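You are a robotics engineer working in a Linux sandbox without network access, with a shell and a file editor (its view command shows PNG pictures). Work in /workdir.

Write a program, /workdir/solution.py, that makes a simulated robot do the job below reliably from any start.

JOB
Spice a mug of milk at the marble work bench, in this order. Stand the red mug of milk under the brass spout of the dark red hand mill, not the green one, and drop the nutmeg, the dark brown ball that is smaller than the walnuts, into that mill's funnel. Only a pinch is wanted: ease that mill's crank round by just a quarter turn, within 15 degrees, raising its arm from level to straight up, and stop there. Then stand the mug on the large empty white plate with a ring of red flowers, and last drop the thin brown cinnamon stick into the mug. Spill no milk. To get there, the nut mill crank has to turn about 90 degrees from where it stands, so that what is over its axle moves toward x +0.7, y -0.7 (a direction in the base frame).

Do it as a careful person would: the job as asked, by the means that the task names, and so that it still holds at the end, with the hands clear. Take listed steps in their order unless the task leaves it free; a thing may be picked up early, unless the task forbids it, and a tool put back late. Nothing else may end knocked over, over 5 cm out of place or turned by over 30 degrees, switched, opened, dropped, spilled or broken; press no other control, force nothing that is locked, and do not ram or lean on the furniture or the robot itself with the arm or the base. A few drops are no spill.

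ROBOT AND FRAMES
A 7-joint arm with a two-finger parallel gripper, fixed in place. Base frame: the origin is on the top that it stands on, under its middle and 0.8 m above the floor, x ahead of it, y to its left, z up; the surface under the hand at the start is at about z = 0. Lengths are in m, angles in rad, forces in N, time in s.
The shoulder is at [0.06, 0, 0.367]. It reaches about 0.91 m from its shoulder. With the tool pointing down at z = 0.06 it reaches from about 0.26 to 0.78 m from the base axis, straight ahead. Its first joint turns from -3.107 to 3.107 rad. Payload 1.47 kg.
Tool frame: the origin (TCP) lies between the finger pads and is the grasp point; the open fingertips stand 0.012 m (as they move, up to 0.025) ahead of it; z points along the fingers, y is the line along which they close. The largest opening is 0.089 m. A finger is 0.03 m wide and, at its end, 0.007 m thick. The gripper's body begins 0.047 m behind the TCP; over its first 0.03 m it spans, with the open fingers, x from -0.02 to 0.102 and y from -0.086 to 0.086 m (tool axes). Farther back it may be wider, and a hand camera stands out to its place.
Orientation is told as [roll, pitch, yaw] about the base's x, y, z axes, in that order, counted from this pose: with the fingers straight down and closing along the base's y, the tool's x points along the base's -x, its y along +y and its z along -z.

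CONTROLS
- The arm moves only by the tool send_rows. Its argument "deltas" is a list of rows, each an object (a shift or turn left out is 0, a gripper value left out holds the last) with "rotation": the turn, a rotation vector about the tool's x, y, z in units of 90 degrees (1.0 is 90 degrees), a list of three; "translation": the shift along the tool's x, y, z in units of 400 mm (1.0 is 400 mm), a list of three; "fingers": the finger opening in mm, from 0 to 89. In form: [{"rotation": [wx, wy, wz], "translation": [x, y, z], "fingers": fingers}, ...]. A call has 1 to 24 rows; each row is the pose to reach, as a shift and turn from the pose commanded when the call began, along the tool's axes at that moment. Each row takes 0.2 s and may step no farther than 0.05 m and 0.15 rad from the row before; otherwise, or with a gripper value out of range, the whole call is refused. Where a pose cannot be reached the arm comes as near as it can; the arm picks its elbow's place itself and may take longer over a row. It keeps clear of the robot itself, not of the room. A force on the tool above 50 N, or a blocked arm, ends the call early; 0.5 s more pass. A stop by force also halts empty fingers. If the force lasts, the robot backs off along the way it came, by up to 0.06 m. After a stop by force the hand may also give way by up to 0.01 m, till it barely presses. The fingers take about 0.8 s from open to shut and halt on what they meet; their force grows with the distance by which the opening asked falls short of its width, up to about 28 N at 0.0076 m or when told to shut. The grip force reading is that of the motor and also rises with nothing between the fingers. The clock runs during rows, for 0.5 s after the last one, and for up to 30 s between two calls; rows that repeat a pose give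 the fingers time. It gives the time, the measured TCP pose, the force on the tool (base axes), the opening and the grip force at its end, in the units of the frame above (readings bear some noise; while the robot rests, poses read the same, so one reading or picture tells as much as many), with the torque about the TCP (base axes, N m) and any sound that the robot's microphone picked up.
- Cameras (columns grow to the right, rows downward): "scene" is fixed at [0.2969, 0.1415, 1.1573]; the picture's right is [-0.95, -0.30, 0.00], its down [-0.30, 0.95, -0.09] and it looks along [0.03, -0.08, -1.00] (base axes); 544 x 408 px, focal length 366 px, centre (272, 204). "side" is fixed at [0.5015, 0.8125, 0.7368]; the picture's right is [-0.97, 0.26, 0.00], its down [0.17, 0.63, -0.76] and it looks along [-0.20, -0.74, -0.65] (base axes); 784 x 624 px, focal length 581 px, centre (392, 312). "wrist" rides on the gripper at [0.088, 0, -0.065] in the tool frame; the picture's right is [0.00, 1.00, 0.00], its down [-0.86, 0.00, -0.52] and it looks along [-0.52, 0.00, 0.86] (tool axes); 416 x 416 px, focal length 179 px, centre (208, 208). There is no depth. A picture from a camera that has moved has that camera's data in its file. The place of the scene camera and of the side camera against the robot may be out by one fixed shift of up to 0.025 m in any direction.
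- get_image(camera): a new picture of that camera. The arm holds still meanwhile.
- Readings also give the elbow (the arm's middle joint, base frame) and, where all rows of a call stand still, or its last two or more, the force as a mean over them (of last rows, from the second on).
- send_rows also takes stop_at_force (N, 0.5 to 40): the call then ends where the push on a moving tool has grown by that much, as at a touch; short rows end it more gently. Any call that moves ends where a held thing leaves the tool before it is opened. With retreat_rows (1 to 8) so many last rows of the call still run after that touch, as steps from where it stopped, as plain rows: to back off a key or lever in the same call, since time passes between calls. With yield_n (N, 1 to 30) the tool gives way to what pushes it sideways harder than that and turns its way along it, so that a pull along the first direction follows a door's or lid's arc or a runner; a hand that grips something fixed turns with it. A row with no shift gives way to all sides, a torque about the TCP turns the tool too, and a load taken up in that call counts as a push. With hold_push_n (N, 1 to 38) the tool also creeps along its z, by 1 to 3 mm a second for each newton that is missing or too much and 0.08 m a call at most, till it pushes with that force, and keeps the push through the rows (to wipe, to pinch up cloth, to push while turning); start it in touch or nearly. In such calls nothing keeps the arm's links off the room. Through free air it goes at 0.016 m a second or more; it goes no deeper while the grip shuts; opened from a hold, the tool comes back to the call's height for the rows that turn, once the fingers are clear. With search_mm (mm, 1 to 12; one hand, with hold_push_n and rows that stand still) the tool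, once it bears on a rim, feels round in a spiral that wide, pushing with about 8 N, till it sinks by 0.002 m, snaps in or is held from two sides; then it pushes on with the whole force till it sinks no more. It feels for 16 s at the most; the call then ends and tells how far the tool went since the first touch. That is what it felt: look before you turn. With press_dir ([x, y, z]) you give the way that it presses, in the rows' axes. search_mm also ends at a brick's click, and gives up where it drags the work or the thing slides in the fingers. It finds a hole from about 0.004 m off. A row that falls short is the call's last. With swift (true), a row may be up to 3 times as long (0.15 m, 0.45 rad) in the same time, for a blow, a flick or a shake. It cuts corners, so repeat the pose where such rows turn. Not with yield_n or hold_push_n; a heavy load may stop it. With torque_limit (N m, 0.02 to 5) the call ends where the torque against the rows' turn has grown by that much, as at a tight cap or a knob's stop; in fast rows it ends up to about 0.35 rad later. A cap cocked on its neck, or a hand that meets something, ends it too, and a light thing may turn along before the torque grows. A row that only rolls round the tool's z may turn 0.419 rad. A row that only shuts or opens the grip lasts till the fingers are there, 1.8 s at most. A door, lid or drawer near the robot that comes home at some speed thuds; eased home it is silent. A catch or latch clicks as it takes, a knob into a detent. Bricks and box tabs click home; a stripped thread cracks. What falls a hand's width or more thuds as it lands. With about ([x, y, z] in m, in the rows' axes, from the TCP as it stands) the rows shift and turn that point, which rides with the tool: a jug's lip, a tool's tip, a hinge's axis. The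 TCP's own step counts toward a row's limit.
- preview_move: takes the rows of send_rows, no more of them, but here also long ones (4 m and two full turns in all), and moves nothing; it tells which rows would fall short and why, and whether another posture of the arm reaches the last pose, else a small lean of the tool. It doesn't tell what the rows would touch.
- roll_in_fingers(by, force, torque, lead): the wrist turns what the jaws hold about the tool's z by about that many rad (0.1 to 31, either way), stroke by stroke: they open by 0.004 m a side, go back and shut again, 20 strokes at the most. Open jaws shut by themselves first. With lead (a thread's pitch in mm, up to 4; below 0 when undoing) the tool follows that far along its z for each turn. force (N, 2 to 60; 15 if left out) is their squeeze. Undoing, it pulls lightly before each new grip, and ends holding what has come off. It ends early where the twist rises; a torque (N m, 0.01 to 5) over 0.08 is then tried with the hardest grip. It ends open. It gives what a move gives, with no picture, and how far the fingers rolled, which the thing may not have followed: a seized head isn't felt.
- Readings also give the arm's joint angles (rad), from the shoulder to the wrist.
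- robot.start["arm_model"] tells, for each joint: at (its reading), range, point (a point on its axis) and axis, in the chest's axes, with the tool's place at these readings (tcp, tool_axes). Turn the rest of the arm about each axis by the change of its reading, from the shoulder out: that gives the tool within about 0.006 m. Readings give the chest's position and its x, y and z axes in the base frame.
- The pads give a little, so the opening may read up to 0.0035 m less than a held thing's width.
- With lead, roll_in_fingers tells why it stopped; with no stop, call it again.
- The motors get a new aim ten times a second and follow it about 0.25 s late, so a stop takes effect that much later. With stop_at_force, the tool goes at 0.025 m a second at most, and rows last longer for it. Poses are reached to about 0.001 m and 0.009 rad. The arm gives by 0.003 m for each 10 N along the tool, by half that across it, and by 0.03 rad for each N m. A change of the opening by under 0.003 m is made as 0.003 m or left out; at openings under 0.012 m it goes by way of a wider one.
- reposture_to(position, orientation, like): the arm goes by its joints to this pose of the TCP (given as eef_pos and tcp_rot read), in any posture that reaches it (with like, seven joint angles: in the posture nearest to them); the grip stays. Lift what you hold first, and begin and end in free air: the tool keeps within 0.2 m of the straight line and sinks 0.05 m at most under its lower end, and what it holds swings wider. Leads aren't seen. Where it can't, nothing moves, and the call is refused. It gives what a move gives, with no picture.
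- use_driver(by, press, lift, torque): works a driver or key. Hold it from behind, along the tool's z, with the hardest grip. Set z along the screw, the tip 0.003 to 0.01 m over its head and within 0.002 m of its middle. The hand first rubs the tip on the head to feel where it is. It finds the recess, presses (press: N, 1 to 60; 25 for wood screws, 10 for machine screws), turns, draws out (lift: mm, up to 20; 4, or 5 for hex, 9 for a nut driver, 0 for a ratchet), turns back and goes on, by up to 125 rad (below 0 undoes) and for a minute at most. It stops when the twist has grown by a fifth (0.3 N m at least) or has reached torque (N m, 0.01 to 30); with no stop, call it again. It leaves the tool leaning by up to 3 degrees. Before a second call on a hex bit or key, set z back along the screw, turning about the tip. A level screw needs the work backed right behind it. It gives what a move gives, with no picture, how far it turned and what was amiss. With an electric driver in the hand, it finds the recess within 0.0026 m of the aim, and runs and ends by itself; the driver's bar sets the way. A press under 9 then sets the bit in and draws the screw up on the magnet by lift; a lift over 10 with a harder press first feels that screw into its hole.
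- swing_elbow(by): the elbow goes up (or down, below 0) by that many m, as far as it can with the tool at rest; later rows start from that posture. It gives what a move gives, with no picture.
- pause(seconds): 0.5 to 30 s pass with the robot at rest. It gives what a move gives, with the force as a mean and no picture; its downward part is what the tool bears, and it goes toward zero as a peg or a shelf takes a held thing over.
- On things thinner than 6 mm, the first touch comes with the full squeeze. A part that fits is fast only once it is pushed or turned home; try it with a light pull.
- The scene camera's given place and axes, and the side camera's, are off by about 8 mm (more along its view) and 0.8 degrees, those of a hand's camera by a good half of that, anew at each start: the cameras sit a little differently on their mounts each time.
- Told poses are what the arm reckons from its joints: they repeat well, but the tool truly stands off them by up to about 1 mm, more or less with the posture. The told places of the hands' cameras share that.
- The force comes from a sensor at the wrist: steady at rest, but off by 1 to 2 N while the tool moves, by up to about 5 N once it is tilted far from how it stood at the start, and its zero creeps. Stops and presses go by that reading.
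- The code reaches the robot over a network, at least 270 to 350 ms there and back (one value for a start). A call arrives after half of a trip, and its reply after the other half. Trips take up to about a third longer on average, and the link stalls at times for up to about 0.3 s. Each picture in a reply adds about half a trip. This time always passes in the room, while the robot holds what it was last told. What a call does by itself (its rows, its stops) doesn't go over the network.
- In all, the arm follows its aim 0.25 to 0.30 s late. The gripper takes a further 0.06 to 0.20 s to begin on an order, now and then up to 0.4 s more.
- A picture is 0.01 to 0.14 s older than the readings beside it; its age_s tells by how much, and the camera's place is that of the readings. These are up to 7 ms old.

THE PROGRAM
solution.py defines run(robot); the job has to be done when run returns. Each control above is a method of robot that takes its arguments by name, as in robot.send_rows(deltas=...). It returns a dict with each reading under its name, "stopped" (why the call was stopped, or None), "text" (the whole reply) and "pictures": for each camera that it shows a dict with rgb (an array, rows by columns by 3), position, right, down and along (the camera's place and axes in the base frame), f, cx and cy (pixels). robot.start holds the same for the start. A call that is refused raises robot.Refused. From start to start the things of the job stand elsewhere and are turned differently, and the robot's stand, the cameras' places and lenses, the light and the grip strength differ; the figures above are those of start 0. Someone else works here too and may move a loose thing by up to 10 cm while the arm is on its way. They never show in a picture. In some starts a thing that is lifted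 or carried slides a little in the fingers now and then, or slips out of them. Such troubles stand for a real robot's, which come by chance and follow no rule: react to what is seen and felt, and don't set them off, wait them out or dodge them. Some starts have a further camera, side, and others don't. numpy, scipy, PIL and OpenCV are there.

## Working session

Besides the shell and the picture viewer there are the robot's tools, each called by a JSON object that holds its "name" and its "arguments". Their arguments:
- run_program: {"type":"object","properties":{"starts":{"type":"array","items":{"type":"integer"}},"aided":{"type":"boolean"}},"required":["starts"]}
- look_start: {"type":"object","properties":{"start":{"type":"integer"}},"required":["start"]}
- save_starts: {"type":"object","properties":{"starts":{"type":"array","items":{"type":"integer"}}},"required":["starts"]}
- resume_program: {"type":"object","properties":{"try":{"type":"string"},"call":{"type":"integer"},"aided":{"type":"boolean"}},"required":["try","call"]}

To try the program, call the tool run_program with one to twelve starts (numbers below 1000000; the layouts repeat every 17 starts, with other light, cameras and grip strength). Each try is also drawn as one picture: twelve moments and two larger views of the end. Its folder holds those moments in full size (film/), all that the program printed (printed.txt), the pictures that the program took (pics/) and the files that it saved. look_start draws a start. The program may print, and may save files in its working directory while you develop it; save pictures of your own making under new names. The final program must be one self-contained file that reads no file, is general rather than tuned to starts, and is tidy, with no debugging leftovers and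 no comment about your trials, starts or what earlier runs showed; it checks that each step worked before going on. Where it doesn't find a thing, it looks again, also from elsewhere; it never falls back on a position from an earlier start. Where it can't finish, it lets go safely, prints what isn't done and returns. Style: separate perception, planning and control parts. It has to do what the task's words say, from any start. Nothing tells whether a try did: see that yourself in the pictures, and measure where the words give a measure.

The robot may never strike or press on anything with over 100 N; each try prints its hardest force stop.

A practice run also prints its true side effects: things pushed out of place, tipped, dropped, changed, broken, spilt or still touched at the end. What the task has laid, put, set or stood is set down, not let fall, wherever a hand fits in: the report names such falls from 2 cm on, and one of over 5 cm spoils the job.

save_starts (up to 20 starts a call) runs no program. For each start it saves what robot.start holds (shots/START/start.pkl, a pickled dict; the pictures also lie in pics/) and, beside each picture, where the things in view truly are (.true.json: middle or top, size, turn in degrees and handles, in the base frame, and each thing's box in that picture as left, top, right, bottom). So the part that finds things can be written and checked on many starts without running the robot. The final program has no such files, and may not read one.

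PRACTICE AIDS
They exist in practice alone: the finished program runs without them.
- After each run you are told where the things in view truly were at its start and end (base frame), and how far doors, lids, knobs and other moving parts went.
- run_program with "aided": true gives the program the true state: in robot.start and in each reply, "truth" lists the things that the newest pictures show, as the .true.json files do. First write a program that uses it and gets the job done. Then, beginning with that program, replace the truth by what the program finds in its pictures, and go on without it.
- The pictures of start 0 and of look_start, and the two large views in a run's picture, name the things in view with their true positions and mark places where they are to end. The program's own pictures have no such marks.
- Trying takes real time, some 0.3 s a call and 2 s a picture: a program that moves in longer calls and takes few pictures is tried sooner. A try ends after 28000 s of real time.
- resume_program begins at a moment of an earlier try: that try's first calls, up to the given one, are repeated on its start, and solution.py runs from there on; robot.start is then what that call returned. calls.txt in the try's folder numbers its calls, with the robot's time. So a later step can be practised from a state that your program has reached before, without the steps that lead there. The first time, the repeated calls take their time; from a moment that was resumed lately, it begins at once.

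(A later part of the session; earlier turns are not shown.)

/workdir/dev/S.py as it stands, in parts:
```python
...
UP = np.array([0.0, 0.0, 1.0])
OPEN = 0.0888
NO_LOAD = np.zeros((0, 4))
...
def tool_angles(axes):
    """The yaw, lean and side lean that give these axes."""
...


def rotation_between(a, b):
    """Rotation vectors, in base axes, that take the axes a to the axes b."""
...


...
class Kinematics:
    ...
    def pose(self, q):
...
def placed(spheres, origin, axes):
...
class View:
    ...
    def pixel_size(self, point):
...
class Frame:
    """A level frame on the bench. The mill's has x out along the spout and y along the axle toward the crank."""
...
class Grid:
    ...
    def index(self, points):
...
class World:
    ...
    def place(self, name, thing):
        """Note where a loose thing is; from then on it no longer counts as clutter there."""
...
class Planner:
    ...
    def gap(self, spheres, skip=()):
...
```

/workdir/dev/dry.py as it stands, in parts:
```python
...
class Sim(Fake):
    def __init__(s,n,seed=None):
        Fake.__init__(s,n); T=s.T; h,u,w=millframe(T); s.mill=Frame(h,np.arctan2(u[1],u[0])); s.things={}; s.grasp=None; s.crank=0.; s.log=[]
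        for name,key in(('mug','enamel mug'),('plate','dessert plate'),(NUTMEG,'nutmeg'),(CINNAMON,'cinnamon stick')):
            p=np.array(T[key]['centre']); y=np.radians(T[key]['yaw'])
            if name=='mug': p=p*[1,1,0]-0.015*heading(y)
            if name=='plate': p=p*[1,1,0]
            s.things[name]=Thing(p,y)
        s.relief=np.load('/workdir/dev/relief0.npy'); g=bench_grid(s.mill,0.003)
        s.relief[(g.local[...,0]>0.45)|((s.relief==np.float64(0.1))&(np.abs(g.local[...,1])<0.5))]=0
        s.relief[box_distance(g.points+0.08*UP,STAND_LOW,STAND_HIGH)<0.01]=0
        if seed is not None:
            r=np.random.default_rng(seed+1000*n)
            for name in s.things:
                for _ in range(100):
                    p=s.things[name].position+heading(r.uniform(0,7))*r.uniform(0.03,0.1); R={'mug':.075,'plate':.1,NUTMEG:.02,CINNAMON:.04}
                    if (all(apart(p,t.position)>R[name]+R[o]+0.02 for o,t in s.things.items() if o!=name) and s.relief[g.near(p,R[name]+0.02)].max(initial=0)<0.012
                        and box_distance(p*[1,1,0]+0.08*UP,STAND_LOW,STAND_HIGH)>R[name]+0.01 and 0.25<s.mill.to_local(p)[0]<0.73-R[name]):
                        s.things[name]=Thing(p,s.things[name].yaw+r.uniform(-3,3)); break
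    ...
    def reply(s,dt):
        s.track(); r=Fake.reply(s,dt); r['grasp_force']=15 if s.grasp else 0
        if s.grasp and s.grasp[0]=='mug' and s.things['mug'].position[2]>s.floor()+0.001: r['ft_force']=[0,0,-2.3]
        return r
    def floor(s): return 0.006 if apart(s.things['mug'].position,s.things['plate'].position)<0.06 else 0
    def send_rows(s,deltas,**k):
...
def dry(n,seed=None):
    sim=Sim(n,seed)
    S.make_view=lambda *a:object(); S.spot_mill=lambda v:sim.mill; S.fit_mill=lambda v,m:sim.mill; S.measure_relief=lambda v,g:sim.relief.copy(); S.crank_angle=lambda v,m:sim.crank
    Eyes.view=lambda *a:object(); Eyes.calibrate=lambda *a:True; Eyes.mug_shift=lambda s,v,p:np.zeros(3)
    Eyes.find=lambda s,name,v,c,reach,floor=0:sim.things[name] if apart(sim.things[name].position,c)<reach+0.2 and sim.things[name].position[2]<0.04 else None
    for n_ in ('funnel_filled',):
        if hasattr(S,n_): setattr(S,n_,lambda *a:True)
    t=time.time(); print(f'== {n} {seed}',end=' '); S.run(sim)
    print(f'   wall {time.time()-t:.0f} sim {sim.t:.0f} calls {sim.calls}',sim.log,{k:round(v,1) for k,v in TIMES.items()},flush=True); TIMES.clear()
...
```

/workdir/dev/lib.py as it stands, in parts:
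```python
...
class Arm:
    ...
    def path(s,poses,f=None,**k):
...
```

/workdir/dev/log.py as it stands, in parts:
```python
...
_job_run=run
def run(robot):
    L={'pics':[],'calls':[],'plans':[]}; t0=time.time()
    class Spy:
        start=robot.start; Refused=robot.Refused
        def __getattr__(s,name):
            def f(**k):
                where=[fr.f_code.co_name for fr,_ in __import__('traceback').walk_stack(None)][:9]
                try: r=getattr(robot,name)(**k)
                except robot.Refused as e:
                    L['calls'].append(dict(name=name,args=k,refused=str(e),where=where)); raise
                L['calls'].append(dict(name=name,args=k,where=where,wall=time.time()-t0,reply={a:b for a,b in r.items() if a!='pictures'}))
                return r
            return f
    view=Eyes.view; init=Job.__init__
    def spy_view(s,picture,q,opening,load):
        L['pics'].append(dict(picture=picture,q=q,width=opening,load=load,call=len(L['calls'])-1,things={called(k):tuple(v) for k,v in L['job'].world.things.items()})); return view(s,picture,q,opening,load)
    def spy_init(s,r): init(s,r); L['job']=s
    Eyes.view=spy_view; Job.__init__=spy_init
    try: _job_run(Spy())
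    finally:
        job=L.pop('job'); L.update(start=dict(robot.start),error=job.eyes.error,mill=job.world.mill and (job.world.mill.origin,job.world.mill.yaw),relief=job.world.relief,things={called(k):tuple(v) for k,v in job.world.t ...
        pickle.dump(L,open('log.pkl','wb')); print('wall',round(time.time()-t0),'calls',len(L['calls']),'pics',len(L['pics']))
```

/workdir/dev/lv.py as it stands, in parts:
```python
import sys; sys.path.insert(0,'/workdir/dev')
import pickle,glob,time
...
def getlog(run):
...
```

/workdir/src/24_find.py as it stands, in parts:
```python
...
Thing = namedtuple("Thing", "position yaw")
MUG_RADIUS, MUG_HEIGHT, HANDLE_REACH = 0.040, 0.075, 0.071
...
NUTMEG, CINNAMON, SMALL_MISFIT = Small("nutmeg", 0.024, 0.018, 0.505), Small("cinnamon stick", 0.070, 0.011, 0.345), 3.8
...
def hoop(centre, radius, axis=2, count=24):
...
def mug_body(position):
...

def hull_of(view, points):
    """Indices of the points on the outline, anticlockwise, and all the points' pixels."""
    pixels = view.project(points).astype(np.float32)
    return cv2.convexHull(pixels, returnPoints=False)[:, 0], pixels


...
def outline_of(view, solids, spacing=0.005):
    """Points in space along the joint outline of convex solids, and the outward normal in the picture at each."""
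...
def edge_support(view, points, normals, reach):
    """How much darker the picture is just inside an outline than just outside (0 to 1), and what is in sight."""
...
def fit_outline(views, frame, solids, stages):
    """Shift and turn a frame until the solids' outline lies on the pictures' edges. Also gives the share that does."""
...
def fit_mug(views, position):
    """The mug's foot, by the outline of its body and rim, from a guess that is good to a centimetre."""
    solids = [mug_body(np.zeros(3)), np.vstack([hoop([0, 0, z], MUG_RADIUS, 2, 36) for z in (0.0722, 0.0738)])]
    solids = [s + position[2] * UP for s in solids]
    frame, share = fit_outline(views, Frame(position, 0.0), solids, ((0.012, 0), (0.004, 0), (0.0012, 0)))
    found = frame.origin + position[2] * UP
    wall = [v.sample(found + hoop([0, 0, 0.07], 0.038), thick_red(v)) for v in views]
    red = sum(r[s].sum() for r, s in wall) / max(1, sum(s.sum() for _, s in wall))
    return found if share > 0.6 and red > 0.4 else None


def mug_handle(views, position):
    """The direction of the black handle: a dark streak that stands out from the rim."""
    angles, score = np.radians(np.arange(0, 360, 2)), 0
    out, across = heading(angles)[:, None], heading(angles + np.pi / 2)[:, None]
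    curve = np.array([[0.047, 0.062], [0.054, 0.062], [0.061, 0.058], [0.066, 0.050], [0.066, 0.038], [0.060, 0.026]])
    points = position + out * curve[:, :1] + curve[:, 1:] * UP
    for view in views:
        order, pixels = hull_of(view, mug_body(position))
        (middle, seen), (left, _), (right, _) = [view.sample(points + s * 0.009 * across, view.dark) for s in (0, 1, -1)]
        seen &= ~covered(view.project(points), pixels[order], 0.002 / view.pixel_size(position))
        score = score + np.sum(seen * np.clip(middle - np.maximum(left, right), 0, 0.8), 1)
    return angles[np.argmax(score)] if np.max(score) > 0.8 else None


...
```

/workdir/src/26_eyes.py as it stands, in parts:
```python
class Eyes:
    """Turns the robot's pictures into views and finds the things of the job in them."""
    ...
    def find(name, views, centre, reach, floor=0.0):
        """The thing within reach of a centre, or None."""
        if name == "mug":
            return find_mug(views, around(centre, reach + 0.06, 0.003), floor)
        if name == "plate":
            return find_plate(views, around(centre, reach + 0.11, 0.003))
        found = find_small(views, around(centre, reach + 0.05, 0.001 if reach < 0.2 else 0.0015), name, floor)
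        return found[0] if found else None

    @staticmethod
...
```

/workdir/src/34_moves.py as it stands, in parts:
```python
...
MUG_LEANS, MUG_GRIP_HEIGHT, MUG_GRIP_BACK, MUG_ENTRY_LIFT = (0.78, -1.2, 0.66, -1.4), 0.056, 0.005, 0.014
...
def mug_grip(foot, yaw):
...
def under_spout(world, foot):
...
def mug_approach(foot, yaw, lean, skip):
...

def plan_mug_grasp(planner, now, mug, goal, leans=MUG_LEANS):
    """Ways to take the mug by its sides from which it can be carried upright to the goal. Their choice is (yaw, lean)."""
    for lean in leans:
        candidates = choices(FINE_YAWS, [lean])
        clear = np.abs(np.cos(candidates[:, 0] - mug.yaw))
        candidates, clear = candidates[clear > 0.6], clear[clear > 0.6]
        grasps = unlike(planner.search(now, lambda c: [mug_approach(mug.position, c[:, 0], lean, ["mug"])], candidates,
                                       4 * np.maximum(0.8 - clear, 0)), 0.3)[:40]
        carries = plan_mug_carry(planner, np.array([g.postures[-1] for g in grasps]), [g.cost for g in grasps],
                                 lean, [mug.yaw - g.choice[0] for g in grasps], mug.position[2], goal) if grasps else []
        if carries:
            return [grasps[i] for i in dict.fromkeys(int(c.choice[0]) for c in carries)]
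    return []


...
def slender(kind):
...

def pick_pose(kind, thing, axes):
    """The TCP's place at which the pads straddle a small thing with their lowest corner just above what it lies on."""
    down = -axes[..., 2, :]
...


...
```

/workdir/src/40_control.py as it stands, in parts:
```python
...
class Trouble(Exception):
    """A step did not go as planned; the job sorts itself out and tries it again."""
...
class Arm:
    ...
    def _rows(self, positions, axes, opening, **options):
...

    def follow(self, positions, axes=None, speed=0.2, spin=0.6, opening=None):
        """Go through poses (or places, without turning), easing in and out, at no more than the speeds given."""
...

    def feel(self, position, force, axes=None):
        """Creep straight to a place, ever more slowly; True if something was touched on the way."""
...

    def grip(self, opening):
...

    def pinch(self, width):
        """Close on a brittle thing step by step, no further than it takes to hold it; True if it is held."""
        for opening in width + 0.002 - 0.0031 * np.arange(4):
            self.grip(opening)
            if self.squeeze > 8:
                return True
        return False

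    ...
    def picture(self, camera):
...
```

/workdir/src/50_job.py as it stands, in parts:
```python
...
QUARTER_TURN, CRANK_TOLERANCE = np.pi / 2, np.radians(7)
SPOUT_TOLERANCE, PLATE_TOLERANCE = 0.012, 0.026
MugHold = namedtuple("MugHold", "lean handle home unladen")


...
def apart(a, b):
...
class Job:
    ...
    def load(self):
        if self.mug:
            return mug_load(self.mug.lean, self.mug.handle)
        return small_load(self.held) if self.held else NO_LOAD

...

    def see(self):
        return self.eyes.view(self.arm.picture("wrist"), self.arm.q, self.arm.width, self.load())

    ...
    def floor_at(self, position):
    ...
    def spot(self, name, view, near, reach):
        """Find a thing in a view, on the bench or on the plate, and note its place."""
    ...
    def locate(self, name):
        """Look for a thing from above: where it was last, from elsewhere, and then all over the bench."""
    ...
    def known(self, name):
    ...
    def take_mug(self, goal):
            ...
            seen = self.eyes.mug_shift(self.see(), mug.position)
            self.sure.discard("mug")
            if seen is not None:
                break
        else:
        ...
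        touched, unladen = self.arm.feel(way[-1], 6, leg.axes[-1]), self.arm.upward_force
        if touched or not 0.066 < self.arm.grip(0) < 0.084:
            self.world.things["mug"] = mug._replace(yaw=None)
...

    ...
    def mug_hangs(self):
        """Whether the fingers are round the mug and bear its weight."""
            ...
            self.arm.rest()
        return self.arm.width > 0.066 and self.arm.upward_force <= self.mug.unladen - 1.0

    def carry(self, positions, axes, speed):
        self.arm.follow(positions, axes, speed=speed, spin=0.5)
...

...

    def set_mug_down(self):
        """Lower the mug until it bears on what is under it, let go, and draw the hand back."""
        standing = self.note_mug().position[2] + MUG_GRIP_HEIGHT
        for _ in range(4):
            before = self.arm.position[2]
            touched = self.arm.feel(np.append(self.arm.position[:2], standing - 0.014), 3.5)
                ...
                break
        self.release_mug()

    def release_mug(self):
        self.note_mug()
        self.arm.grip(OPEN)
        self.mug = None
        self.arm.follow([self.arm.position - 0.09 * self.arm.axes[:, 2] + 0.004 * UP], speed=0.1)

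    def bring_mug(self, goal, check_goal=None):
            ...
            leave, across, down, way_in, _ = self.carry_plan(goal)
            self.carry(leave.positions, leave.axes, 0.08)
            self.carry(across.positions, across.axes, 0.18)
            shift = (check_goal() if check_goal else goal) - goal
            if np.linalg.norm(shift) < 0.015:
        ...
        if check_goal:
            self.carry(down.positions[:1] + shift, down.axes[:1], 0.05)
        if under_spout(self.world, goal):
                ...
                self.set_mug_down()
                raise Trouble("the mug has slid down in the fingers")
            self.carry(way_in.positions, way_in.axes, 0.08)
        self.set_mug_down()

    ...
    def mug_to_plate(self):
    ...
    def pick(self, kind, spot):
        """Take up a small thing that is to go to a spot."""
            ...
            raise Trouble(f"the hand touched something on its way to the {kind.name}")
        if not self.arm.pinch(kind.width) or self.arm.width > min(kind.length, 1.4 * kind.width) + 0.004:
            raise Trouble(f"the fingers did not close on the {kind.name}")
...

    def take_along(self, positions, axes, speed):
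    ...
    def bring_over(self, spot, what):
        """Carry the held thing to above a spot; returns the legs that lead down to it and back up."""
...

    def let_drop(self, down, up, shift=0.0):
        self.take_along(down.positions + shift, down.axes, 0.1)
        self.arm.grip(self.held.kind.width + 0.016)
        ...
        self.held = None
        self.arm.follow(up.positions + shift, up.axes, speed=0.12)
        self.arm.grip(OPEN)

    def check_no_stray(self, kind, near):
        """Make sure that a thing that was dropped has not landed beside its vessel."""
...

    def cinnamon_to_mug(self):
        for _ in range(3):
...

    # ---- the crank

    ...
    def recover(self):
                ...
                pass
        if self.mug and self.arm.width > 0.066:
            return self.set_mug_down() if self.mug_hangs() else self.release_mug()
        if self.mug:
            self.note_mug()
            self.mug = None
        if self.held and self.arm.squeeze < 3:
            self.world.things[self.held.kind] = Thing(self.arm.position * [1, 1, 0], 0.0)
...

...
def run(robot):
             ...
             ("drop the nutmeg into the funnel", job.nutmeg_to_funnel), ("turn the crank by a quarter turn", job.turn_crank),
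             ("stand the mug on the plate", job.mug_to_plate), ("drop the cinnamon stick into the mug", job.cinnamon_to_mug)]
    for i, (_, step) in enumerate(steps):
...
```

View /workdir/v/m.png

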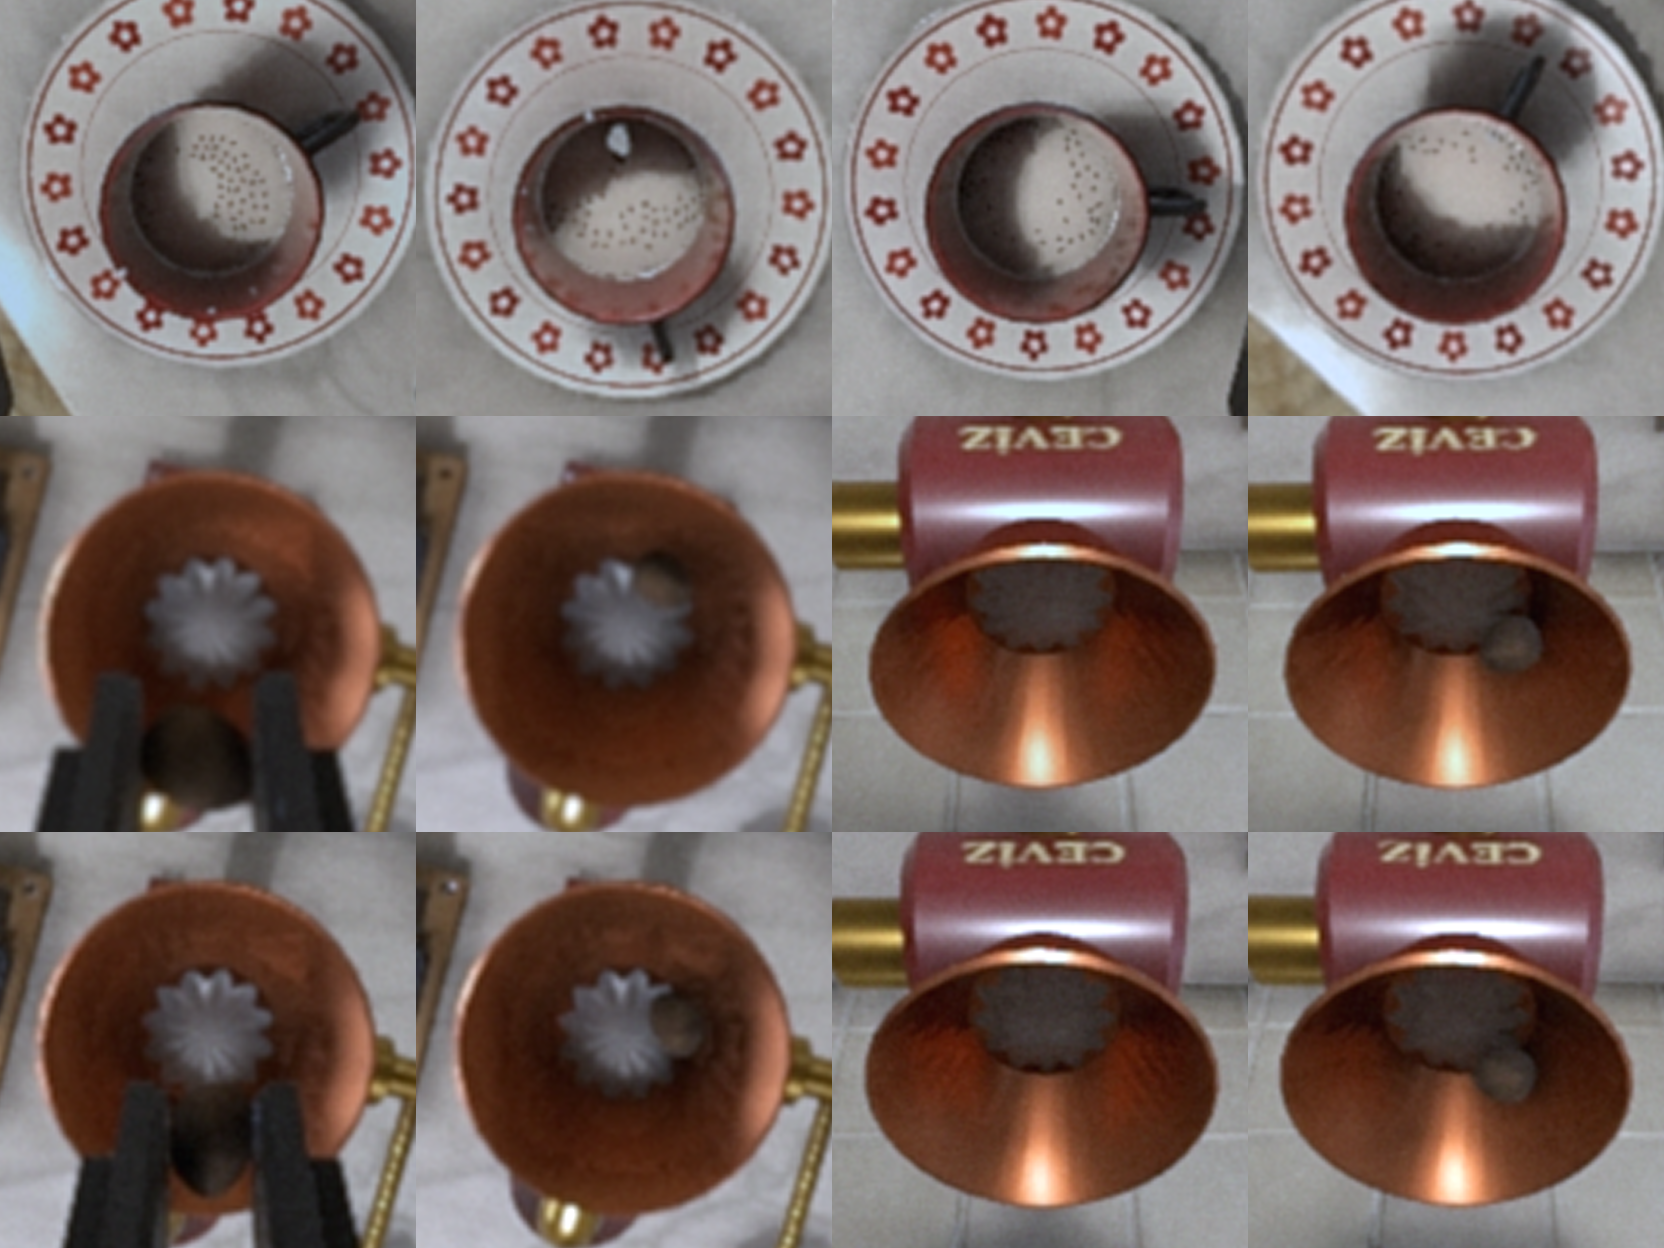

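```bash
cd /workdir && export OMP_NUM_THREADS=1 OPENBLAS_NUM_THREADS=1 && python3 - <<'E'
def sub(p,old,new):
    s=open(p).read(); assert s.count(old)==1,(p,old,s.count(old)); open(p,'w').write(s.replace(old,new))
p='src/24_find.py'
sub(p,'''def hull_of(''','''def mug_solids(position):
    return [mug_body(position), position + np.vstack([hoop([0, 0, z], MUG_RADIUS, 2, 36) for z in (0.0722, 0.0738)])]


def hull_of(''')
sub(p,'''    solids = [mug_body(np.zeros(3)), np.vstack([hoop([0, 0, z], MUG_RADIUS, 2, 36) for z in (0.0722, 0.0738)])]
    solids = [s + position[2] * UP for s in solids]
    frame, share = fit_outline(views, Frame(position, 0.0), solids, ((0.012, 0), (0.004, 0), (0.0012, 0)))
''','''    frame, share = fit_outline(views, Frame(position, 0.0), mug_solids(position[2] * UP), ((0.012, 0), (0.004, 0), (0.0012, 0)))
''')
sub(p,'''def mug_handle(''','''def mug_sag(view, foot):
    """How far the held mug has slid down from the place where its foot should be."""
    sags, reach = np.arange(-0.006, 0.045, 0.002), 0.003 / view.pixel_size(foot)
    scores = [edge_support(view, *outline_of(view, mug_solids(foot - sag * UP)), reach)[0].sum() for sag in sags]
    return sags[np.argmax(scores - 20 * np.abs(sags))]


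def mug_handle(''')
p='src/26_eyes.py'
sub(p,'''        return found[0] if found else None
''','''        return min(found, key=lambda f: f[0] + 5 * np.linalg.norm(f[1].position - centre))[1] if found else None
''')
p='src/40_control.py'
s=open(p).read(); a=s.index('    def follow('); b=s.index('    def feel(')
s=s[:a]+'''    def stretches(self, positions, axes, speed, spin, longest):
        """A way from here through poses, cut into stretches of rows that ease in and out and last about `longest`."""
        positions = np.vstack([self.position, positions])
        axes = np.broadcast_to(self.axes, (len(positions), 3, 3)) if axes is None else np.vstack([[self.axes], axes])
        seconds = np.maximum(np.linalg.norm(np.diff(positions, axis=0), axis=1) / speed,
                             np.linalg.norm(rotation_between(axes[:-1], axes[1:]), axis=1) / spin)
        clock = np.append(0, np.cumsum(seconds + 1e-4))
        turning = Slerp(clock, Rotation.from_matrix(axes))
        stops = np.linspace(0, clock[-1], 2 + int(clock[-1] / longest))
        for begin, end in zip(stops, stops[1:]):
            share = np.linspace(0, 1, 2 + int(1.5 * (end - begin) / 0.2))[1:]
            times = np.minimum(begin + (end - begin) * share ** 2 * (3 - 2 * share), clock[-1])
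            yield np.column_stack([np.interp(times, clock, p) for p in positions.T]), turning(times).as_matrix()

    def move(self, positions, axes, opening=None):
        stopped = self._rows(positions, axes, opening)
        if stopped or np.linalg.norm(positions[-1] - self.position) > 0.008:
            raise Trouble(f"the arm did not get through ({stopped})")

    def follow(self, positions, axes=None, speed=0.2, spin=0.6, opening=None):
        """Go through poses (or places, without turning) at no more than the speeds given."""
        for stretch in self.stretches(positions, axes, speed, spin, 3.1):
            self.move(*stretch, opening)

'''+s[b:]
open(p,'w').write(s)
sub(p,'''    def pinch(self, width):
        """Close on a brittle thing step by step, no further than it takes to hold it; True if it is held."""
        for opening in width + 0.002 - 0.0031 * np.arange(4):
            self.grip(opening)
            if self.squeeze > 8:
                return True''','''    def pinch(self, first):
        """Close on a brittle thing step by step, no further than it takes to hold it; True if it is held."""
        for opening in np.arange(first, max(first - 0.01, 0.002), -0.0031):
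            if self.grip(opening) > opening + 0.001 and self.squeeze > 8:
                return True''')
p='src/34_moves.py'
sub(p,'''def plan_mug_grasp(''','''def standing_room(planner, foot, yaw, lean):
    """Whether the held mug can be stood at a place, and the open hand be drawn back from it."""
    back = mug_approach(foot[None], np.array([yaw]), lean, ("mug", "handle"))
    base = np.column_stack([np.vstack([hoop(foot + 0.012 * UP, r) for r in (0.012, 0.032)]), np.full(48, 0.012)])
    return min(planner.gap(placed(back.hand, back.positions, back.axes), back.skip).min(), planner.gap(base, back.skip)) > 0


def plan_mug_grasp(''')
sub(p,'''def pick_pose(''','''def pinch_opening(kind):
    return kind.width + (-0.0045 if slender(kind) else 0.002)


def pick_pose(''')
p='src/50_job.py'
s=open(p).read(); a=s.index('    def carry(self'); b=s.index('    def set_mug_down(')
s=s[:a]+'''    def mug_foot(self):
        """Where the mug's foot is if the mug still sits in the hand as it was taken."""
        return self.arm.position - mug_grip(np.zeros(3), tool_angles(self.arm.axes)[0])

    def note_mug(self):
        """Put the world's mug under the place where the hand holds it."""
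        foot = self.mug_foot() * [1, 1, 0]
        self.world.things["mug"] = Thing(foot + self.floor_at(foot) * UP, tool_angles(self.arm.axes)[0] + self.mug.handle)
        return self.world.things["mug"]

    def mug_can_stand(self):
        foot, plate = self.note_mug().position, self.world.things.get("plate")
        if plate and apart(foot, plate.position) < PLATE_TOLERANCE:
            return True
        return under_spout(self.world, foot) or standing_room(self.planner, foot, tool_angles(self.arm.axes)[0], self.mug.lean)

    def carry(self, positions, axes):
        """Carry the mug a few centimetres at a time, feeling its weight and looking at it after each stretch.

        A mug that has slid in the fingers is held higher by as much, and stood down at the first free place.
        """
        raised = 0.0
        for way, turning in self.arm.stretches(positions, axes, 0.07, 0.5, 0.48):
            self.arm.move(way + raised * UP, turning)
            hangs, sag = self.mug_hangs(), mug_sag(self.see(NO_LOAD), self.mug_foot())
            if hangs and sag < MUG_SAG_LIMIT:
                continue
            if self.arm.width > MUG_LEAST_WIDTH and not self.mug_can_stand():
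                self.arm.follow([way[-1] + max(sag, raised) * UP], speed=0.05)
                raised = max(sag, raised)
                if self.mug_hangs():
                    continue
            self.set_mug_down()
            raise Trouble("the mug has slid in the fingers")

'''+s[b:]
open(p,'w').write(s)
sub(p,'''        standing = self.note_mug().position[2] + MUG_GRIP_HEIGHT
        for _ in range(4):
''','''        standing = self.note_mug().position[2] + MUG_GRIP_HEIGHT
        for _ in range(4 if self.mug_hangs() else 0):
''')
sub(p,'''                break
        self.release_mug()

    def release_mug(self):
        self.note_mug()
        self.arm.grip(OPEN)
''','''                break
        self.arm.grip(OPEN)
''')
sub(p,'''            self.carry(leave.positions, leave.axes, 0.08)
            self.carry(across.positions, across.axes, 0.18)
''','''            self.carry(leave.positions, leave.axes)
            self.carry(across.positions, across.axes)
''')
sub(p,'''down.axes[:1], 0.05)''','''down.axes[:1])''')
sub(p,'''                raise Trouble("the mug has slid down in the fingers")
            self.carry(way_in.positions, way_in.axes, 0.08)''','''                raise Trouble("the mug has slid in the fingers")
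            self.carry(way_in.positions, way_in.axes)''')
sub(p,'''    def see(self):
        return self.eyes.view(self.arm.picture("wrist"), self.arm.q, self.arm.width, self.load())''','''    def see(self, masked=None):
        """A view from the hand; what it holds counts as unseen, unless other spheres are to be masked."""
        return self.eyes.view(self.arm.picture("wrist"), self.arm.q, self.arm.width, self.load() if masked is None else masked)''')
sub(p,'''SPOUT_TOLERANCE, PLATE_TOLERANCE = 0.012, 0.026
''','''SPOUT_TOLERANCE, PLATE_TOLERANCE = 0.012, 0.026
MUG_LEAST_WIDTH, MUG_SAG_LIMIT = 0.066, 0.009
''')
sub(p,'not 0.066 < self.arm.grip(0)','not MUG_LEAST_WIDTH < self.arm.grip(0)')
sub(p,'return self.arm.width > 0.066 and','return self.arm.width > MUG_LEAST_WIDTH and')
sub(p,'self.arm.pinch(kind.width)','self.arm.pinch(pinch_opening(kind))')
s=open(p).read(); a=s.index('    def cinnamon_to_mug('); b=s.index('    # ---- the crank')
s=s[:a]+'''    def mug_is_below(self):
        """Whether the mug is still in its place under the hand. Where the fingers hide it, the plate round it tells."""
        view, mug, plate = self.see(), self.world.things["mug"], self.world.things["plate"]
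        seen = self.eyes.find("mug", [view], mug.position, 0.13, mug.position[2])
        if seen:
            return apart(seen.position, mug.position) < 0.012
        seen = self.eyes.find("plate", [view], plate.position, 0.13)
        return seen and apart(seen.position, plate.position) < 0.012

    def cinnamon_to_mug(self):
        for _ in range(3):
            mouth = self.known("mug").position + (MUG_HEIGHT + 0.004) * UP
            if not self.held:
                self.pick(CINNAMON, mouth)
            legs = self.bring_over(mouth, "the mug's mouth")
            if self.mug_is_below():
                break
            last = self.world.things["mug"]
            if apart(self.locate("mug").position, last.position) < 0.005:
                legs = self.bring_over(mouth, "the mug's mouth")
                break
        else:
            raise Trouble("the mug is not where it was seen")
        self.let_drop(*legs)
        self.check_no_stray(CINNAMON, mouth * [1, 1, 0])

    def check_end(self):
        self.spot("mug", self.see(), self.world.things["mug"].position, 0.13) or self.locate("mug")
        self.mug_to_plate()

'''+s[b:]
open(p,'w').write(s)
sub(p,'''    def let_drop(self, down, up, shift=0.0):
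        self.take_along(down.positions + shift, down.axes, 0.1)''','''    def let_drop(self, down, up):
        self.take_along(down.positions, down.axes, 0.1)''')
sub(p,'up.positions + shift, up.axes','up.positions, up.axes')
sub(p,'''        if self.mug and self.arm.width > 0.066:
            return self.set_mug_down() if self.mug_hangs() else self.release_mug()
        if self.mug:
            self.note_mug()
            self.mug = None
''','''        if self.mug:
            return self.set_mug_down()
''')
sub(p,'''job.cinnamon_to_mug)]''','''job.cinnamon_to_mug),
             ("leave the mug standing on the plate", job.check_end)]''')
E
python3 dev/build.py && cat > /tmp/a.py <<'E'
import sys; sys.path.insert(0,'/workdir/dev')
from lv import *
import os
for d in sorted(glob.glob('/workdir/runs/00[68]_*')):
    run=os.path.basename(d); L=getlog(run)
    for i,p in enumerate(L['pics']):
        if len(p['load'])>20:
            p['load']=NO_LOAD; v=view(L,i); P,R=L['k'].pose(p['q']); foot=P-mug_grip(np.zeros(3),tool_angles(R)[0])
            t=time.time(); print(run,[round(1000*mug_sag(v,foot+d*UP)) for d in (0,0.01,0.02,0.03)],round((time.time()-t)/4,2),'true',round(1000*(foot[2]-v.truth['enamel mug']['centre'][2]+0.0375)))
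# hover checks
for run in ('008_start18','008_start21','008_start28','008_start30','008_start20','008_start26'):
    L=getlog(run); out=[]
    for i in range(len(L['pics'])):
        if 'cinnamon_to_mug' in L['calls'][L['pics'][i]['call']]['where'][:3] and len(out)<8:
            v=view(L,i)
            if v.tag!='cinnamon_to_mug': continue
            mug,plate=v.things['mug'][0],v.things['plate'][0]
            a=Eyes.find('mug',[v],mug,0.13,mug[2]); b=Eyes.find('plate',[v],plate,0.13)
            out.append((a and round(1000*apart(a.position,mug)),b and round(1000*apart(b.position,plate))))
    print(run,out)
E
python3 /tmp/a.py
```

```text
006_start5 [2, 12, 22, 32] 0.01 true 0
008_start18 [0, 10, 20, 30] 0.01 true 0
008_start20 [2, 12, 22, 32] 0.01 true 1
008_start21 [2, 12, 22, 32] 0.01 true -1
008_start26 [0, 10, 20, 30] 0.01 true 0
008_start28 [0, 10, 20, 30] 0.01 true 1
008_start30 [0, 10, 20, 30] 0.01 true 0
008_start18 [(None, 11), (None, 4), (None, 11), (None, 7), (None, 11), (None, 11), (None, 11), (None, 7)]
008_start21 [(None, 4), (None, 4), (None, 4), (None, 7), (None, 3), (None, 7), (None, 4), (None, 4)]
008_start28 [(None, 6), (None, 3), (None, 6), (None, 7), (None, 4), (None, 7), (None, 3), (None, 3)]
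008_start30 [(None, 12), (None, 8), (None, 11), (None, 7), (None, 8), (None, 11), (None, 12), (None, 12)]
008_start20 [(2, 4)]
008_start26 [(0, 7)]
```

```bash
cd /workdir && export OMP_NUM_THREADS=1 OPENBLAS_NUM_THREADS=1 && python3 - <<'E'
def sub(p,old,new):
    s=open(p).read(); assert s.count(old)==1,(p,old,s.count(old)); open(p,'w').write(s.replace(old,new))
p='src/50_job.py'
s=open(p).read(); a=s.index('    def cinnamon_to_mug('); b=s.index('    def check_end')
s=s[:a]+'''    def cinnamon_to_mug(self):
        mug, mouth = self.known("mug"), (MUG_HEIGHT + 0.004) * UP
        if not self.held:
            self.pick(CINNAMON, mug.position + mouth)
        legs = self.bring_over(mug.position + mouth, "the mug's mouth")
        if not self.mug_is_below():
            mug = self.locate("mug")
            legs = self.bring_over(mug.position + mouth, "the mug's mouth")
        self.let_drop(*legs)
        self.check_no_stray(CINNAMON, mug.position)

'''+s[b:]
open(p,'w').write(s)
sub(p,'return seen and apart(seen.position, plate.position) < 0.012','return seen and apart(seen.position, plate.position) < 0.02')
sub(p,'''        self.spot("mug", self.see(), self.world.things["mug"].position, 0.13) or self.locate("mug")
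        self.mug_to_plate()''','''        self.sure.discard("mug")
        self.spot("mug", self.see(), self.world.things["mug"].position, 0.13)
        self.mug_to_plate()''')
sub('dev/log.py',"                return r\n","                if r.get('t',0)>470: print('TIME CAP'); raise KeyboardInterrupt\n                return r\n")
sub('dev/log.py',"    try: _job_run(Spy())\n","    try: _job_run(Spy())\n    except KeyboardInterrupt: pass\n")
sub('dev/log.py',"    view=Eyes.view;","""    global mug_sag
    real_sag=mug_sag; sags=[]
    def mug_sag(v,f): sags.append(real_sag(v,f)); return sags[-1]
    view=Eyes.view;""")
sub('dev/log.py',"print('wall'","print('sags',[round(1000*x) for x in sags]); print('wall'")
sub('dev/dry.py',"    for n_ in ('funnel_filled',):","    S.mug_sag=lambda v,f:0.0\n    for n_ in ('funnel_filled',):")
E
python3 dev/build.py dev/log.py && (timeout 250 python3 dev/dry.py 0 4 5 7 > /tmp/o1 2>&1 & timeout 250 python3 dev/dry.py 11 12 14 15 > /tmp/o2 2>&1; wait); cat /tmp/o1 /tmp/o2 | cut -c1-150; python3 -m pyflakes solution.py 2>/dev/null | head
```

```text
== 0 None The job is done.
   wall 8 sim 220 calls 221 ['mug tilt45u', 'nut tilt17t', 'cra tilt50u', 'mug tilt45u', 'cin tilt17t'] {'plan_look': 0.5, 'route': 0.2, 'plan_mug_car
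== 4 None The job is done.
   wall 9 sim 247 calls 253 ['mug tilt45u', 'nut tilt26t', 'cra tilt50u', 'mug tilt45u', 'cin tilt17u'] {'plan_look': 0.5, 'route': 0.3, 'plan_mug_car
== 5 None The job is done.
   wall 9 sim 227 calls 233 ['mug tilt45u', 'nut tilt9u', 'cra tilt50u', 'mug tilt45u', 'cin tilt26u'] {'plan_look': 0.6, 'route': 0.3, 'plan_mug_carr
== 7 None The job is done.
   wall 9 sim 224 calls 216 ['mug tilt45u', 'nut tilt9t', 'cra tilt62t', 'mug tilt45u', 'cin tilt9t'] {'plan_look': 0.6, 'route': 0.5, 'plan_mug_carry
== 11 None The job is done.
   wall 9 sim 221 calls 231 ['mug tilt45u', 'nut tilt17t', 'cra tilt50t', 'mug tilt45u', 'cin tilt0u'] {'plan_look': 0.5, 'route': 0.2, 'plan_mug_carr
== 12 None     route None [-1.3   1.14 -2.44  2.48  0.54  1.89  2.75] [ 0.93  0.43  0.38  2.25 -0.83  1.2  -0.35] [0.044 0.052]
The job is done.
   wall 10 sim 237 calls 242 ['mug tilt45u', 'nut tilt17u', 'cra tilt50u', 'mug tilt45u', 'cin tilt9u'] {'plan_look': 0.5, 'route': 2.0, 'plan_mug_car
== 14 None The job is done.
   wall 8 sim 244 calls 255 ['mug tilt45u', 'nut tilt9t', 'cra tilt50u', 'mug tilt45u', 'cin tilt9t'] {'plan_look': 0.5, 'route': 0.1, 'plan_mug_carry
== 15 None The job is done.
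   wall 10 sim 225 calls 229 ['mug tilt45u', 'nut tilt17t', 'cra tilt50u', 'mug tilt45u', 'cin tilt17u'] {'plan_look': 0.5, 'route': 0.1, 'plan_mug_ca
```

```bash
cd /workdir && export OMP_NUM_THREADS=1 OPENBLAS_NUM_THREADS=1 && mkdir -p /tmp/bg && cp -r dev /tmp/bg/ && (nohup timeout 900 python3 dev/dry.py $(for s in 1 2; do for n in 0 1 3 4 5 6 7 8 9 10 11 12 13 14 15 16; do echo -n "$n:$s "; done; done) > /tmp/seeds.txt 2>&1 &) ; echo started
```

```text
started
```

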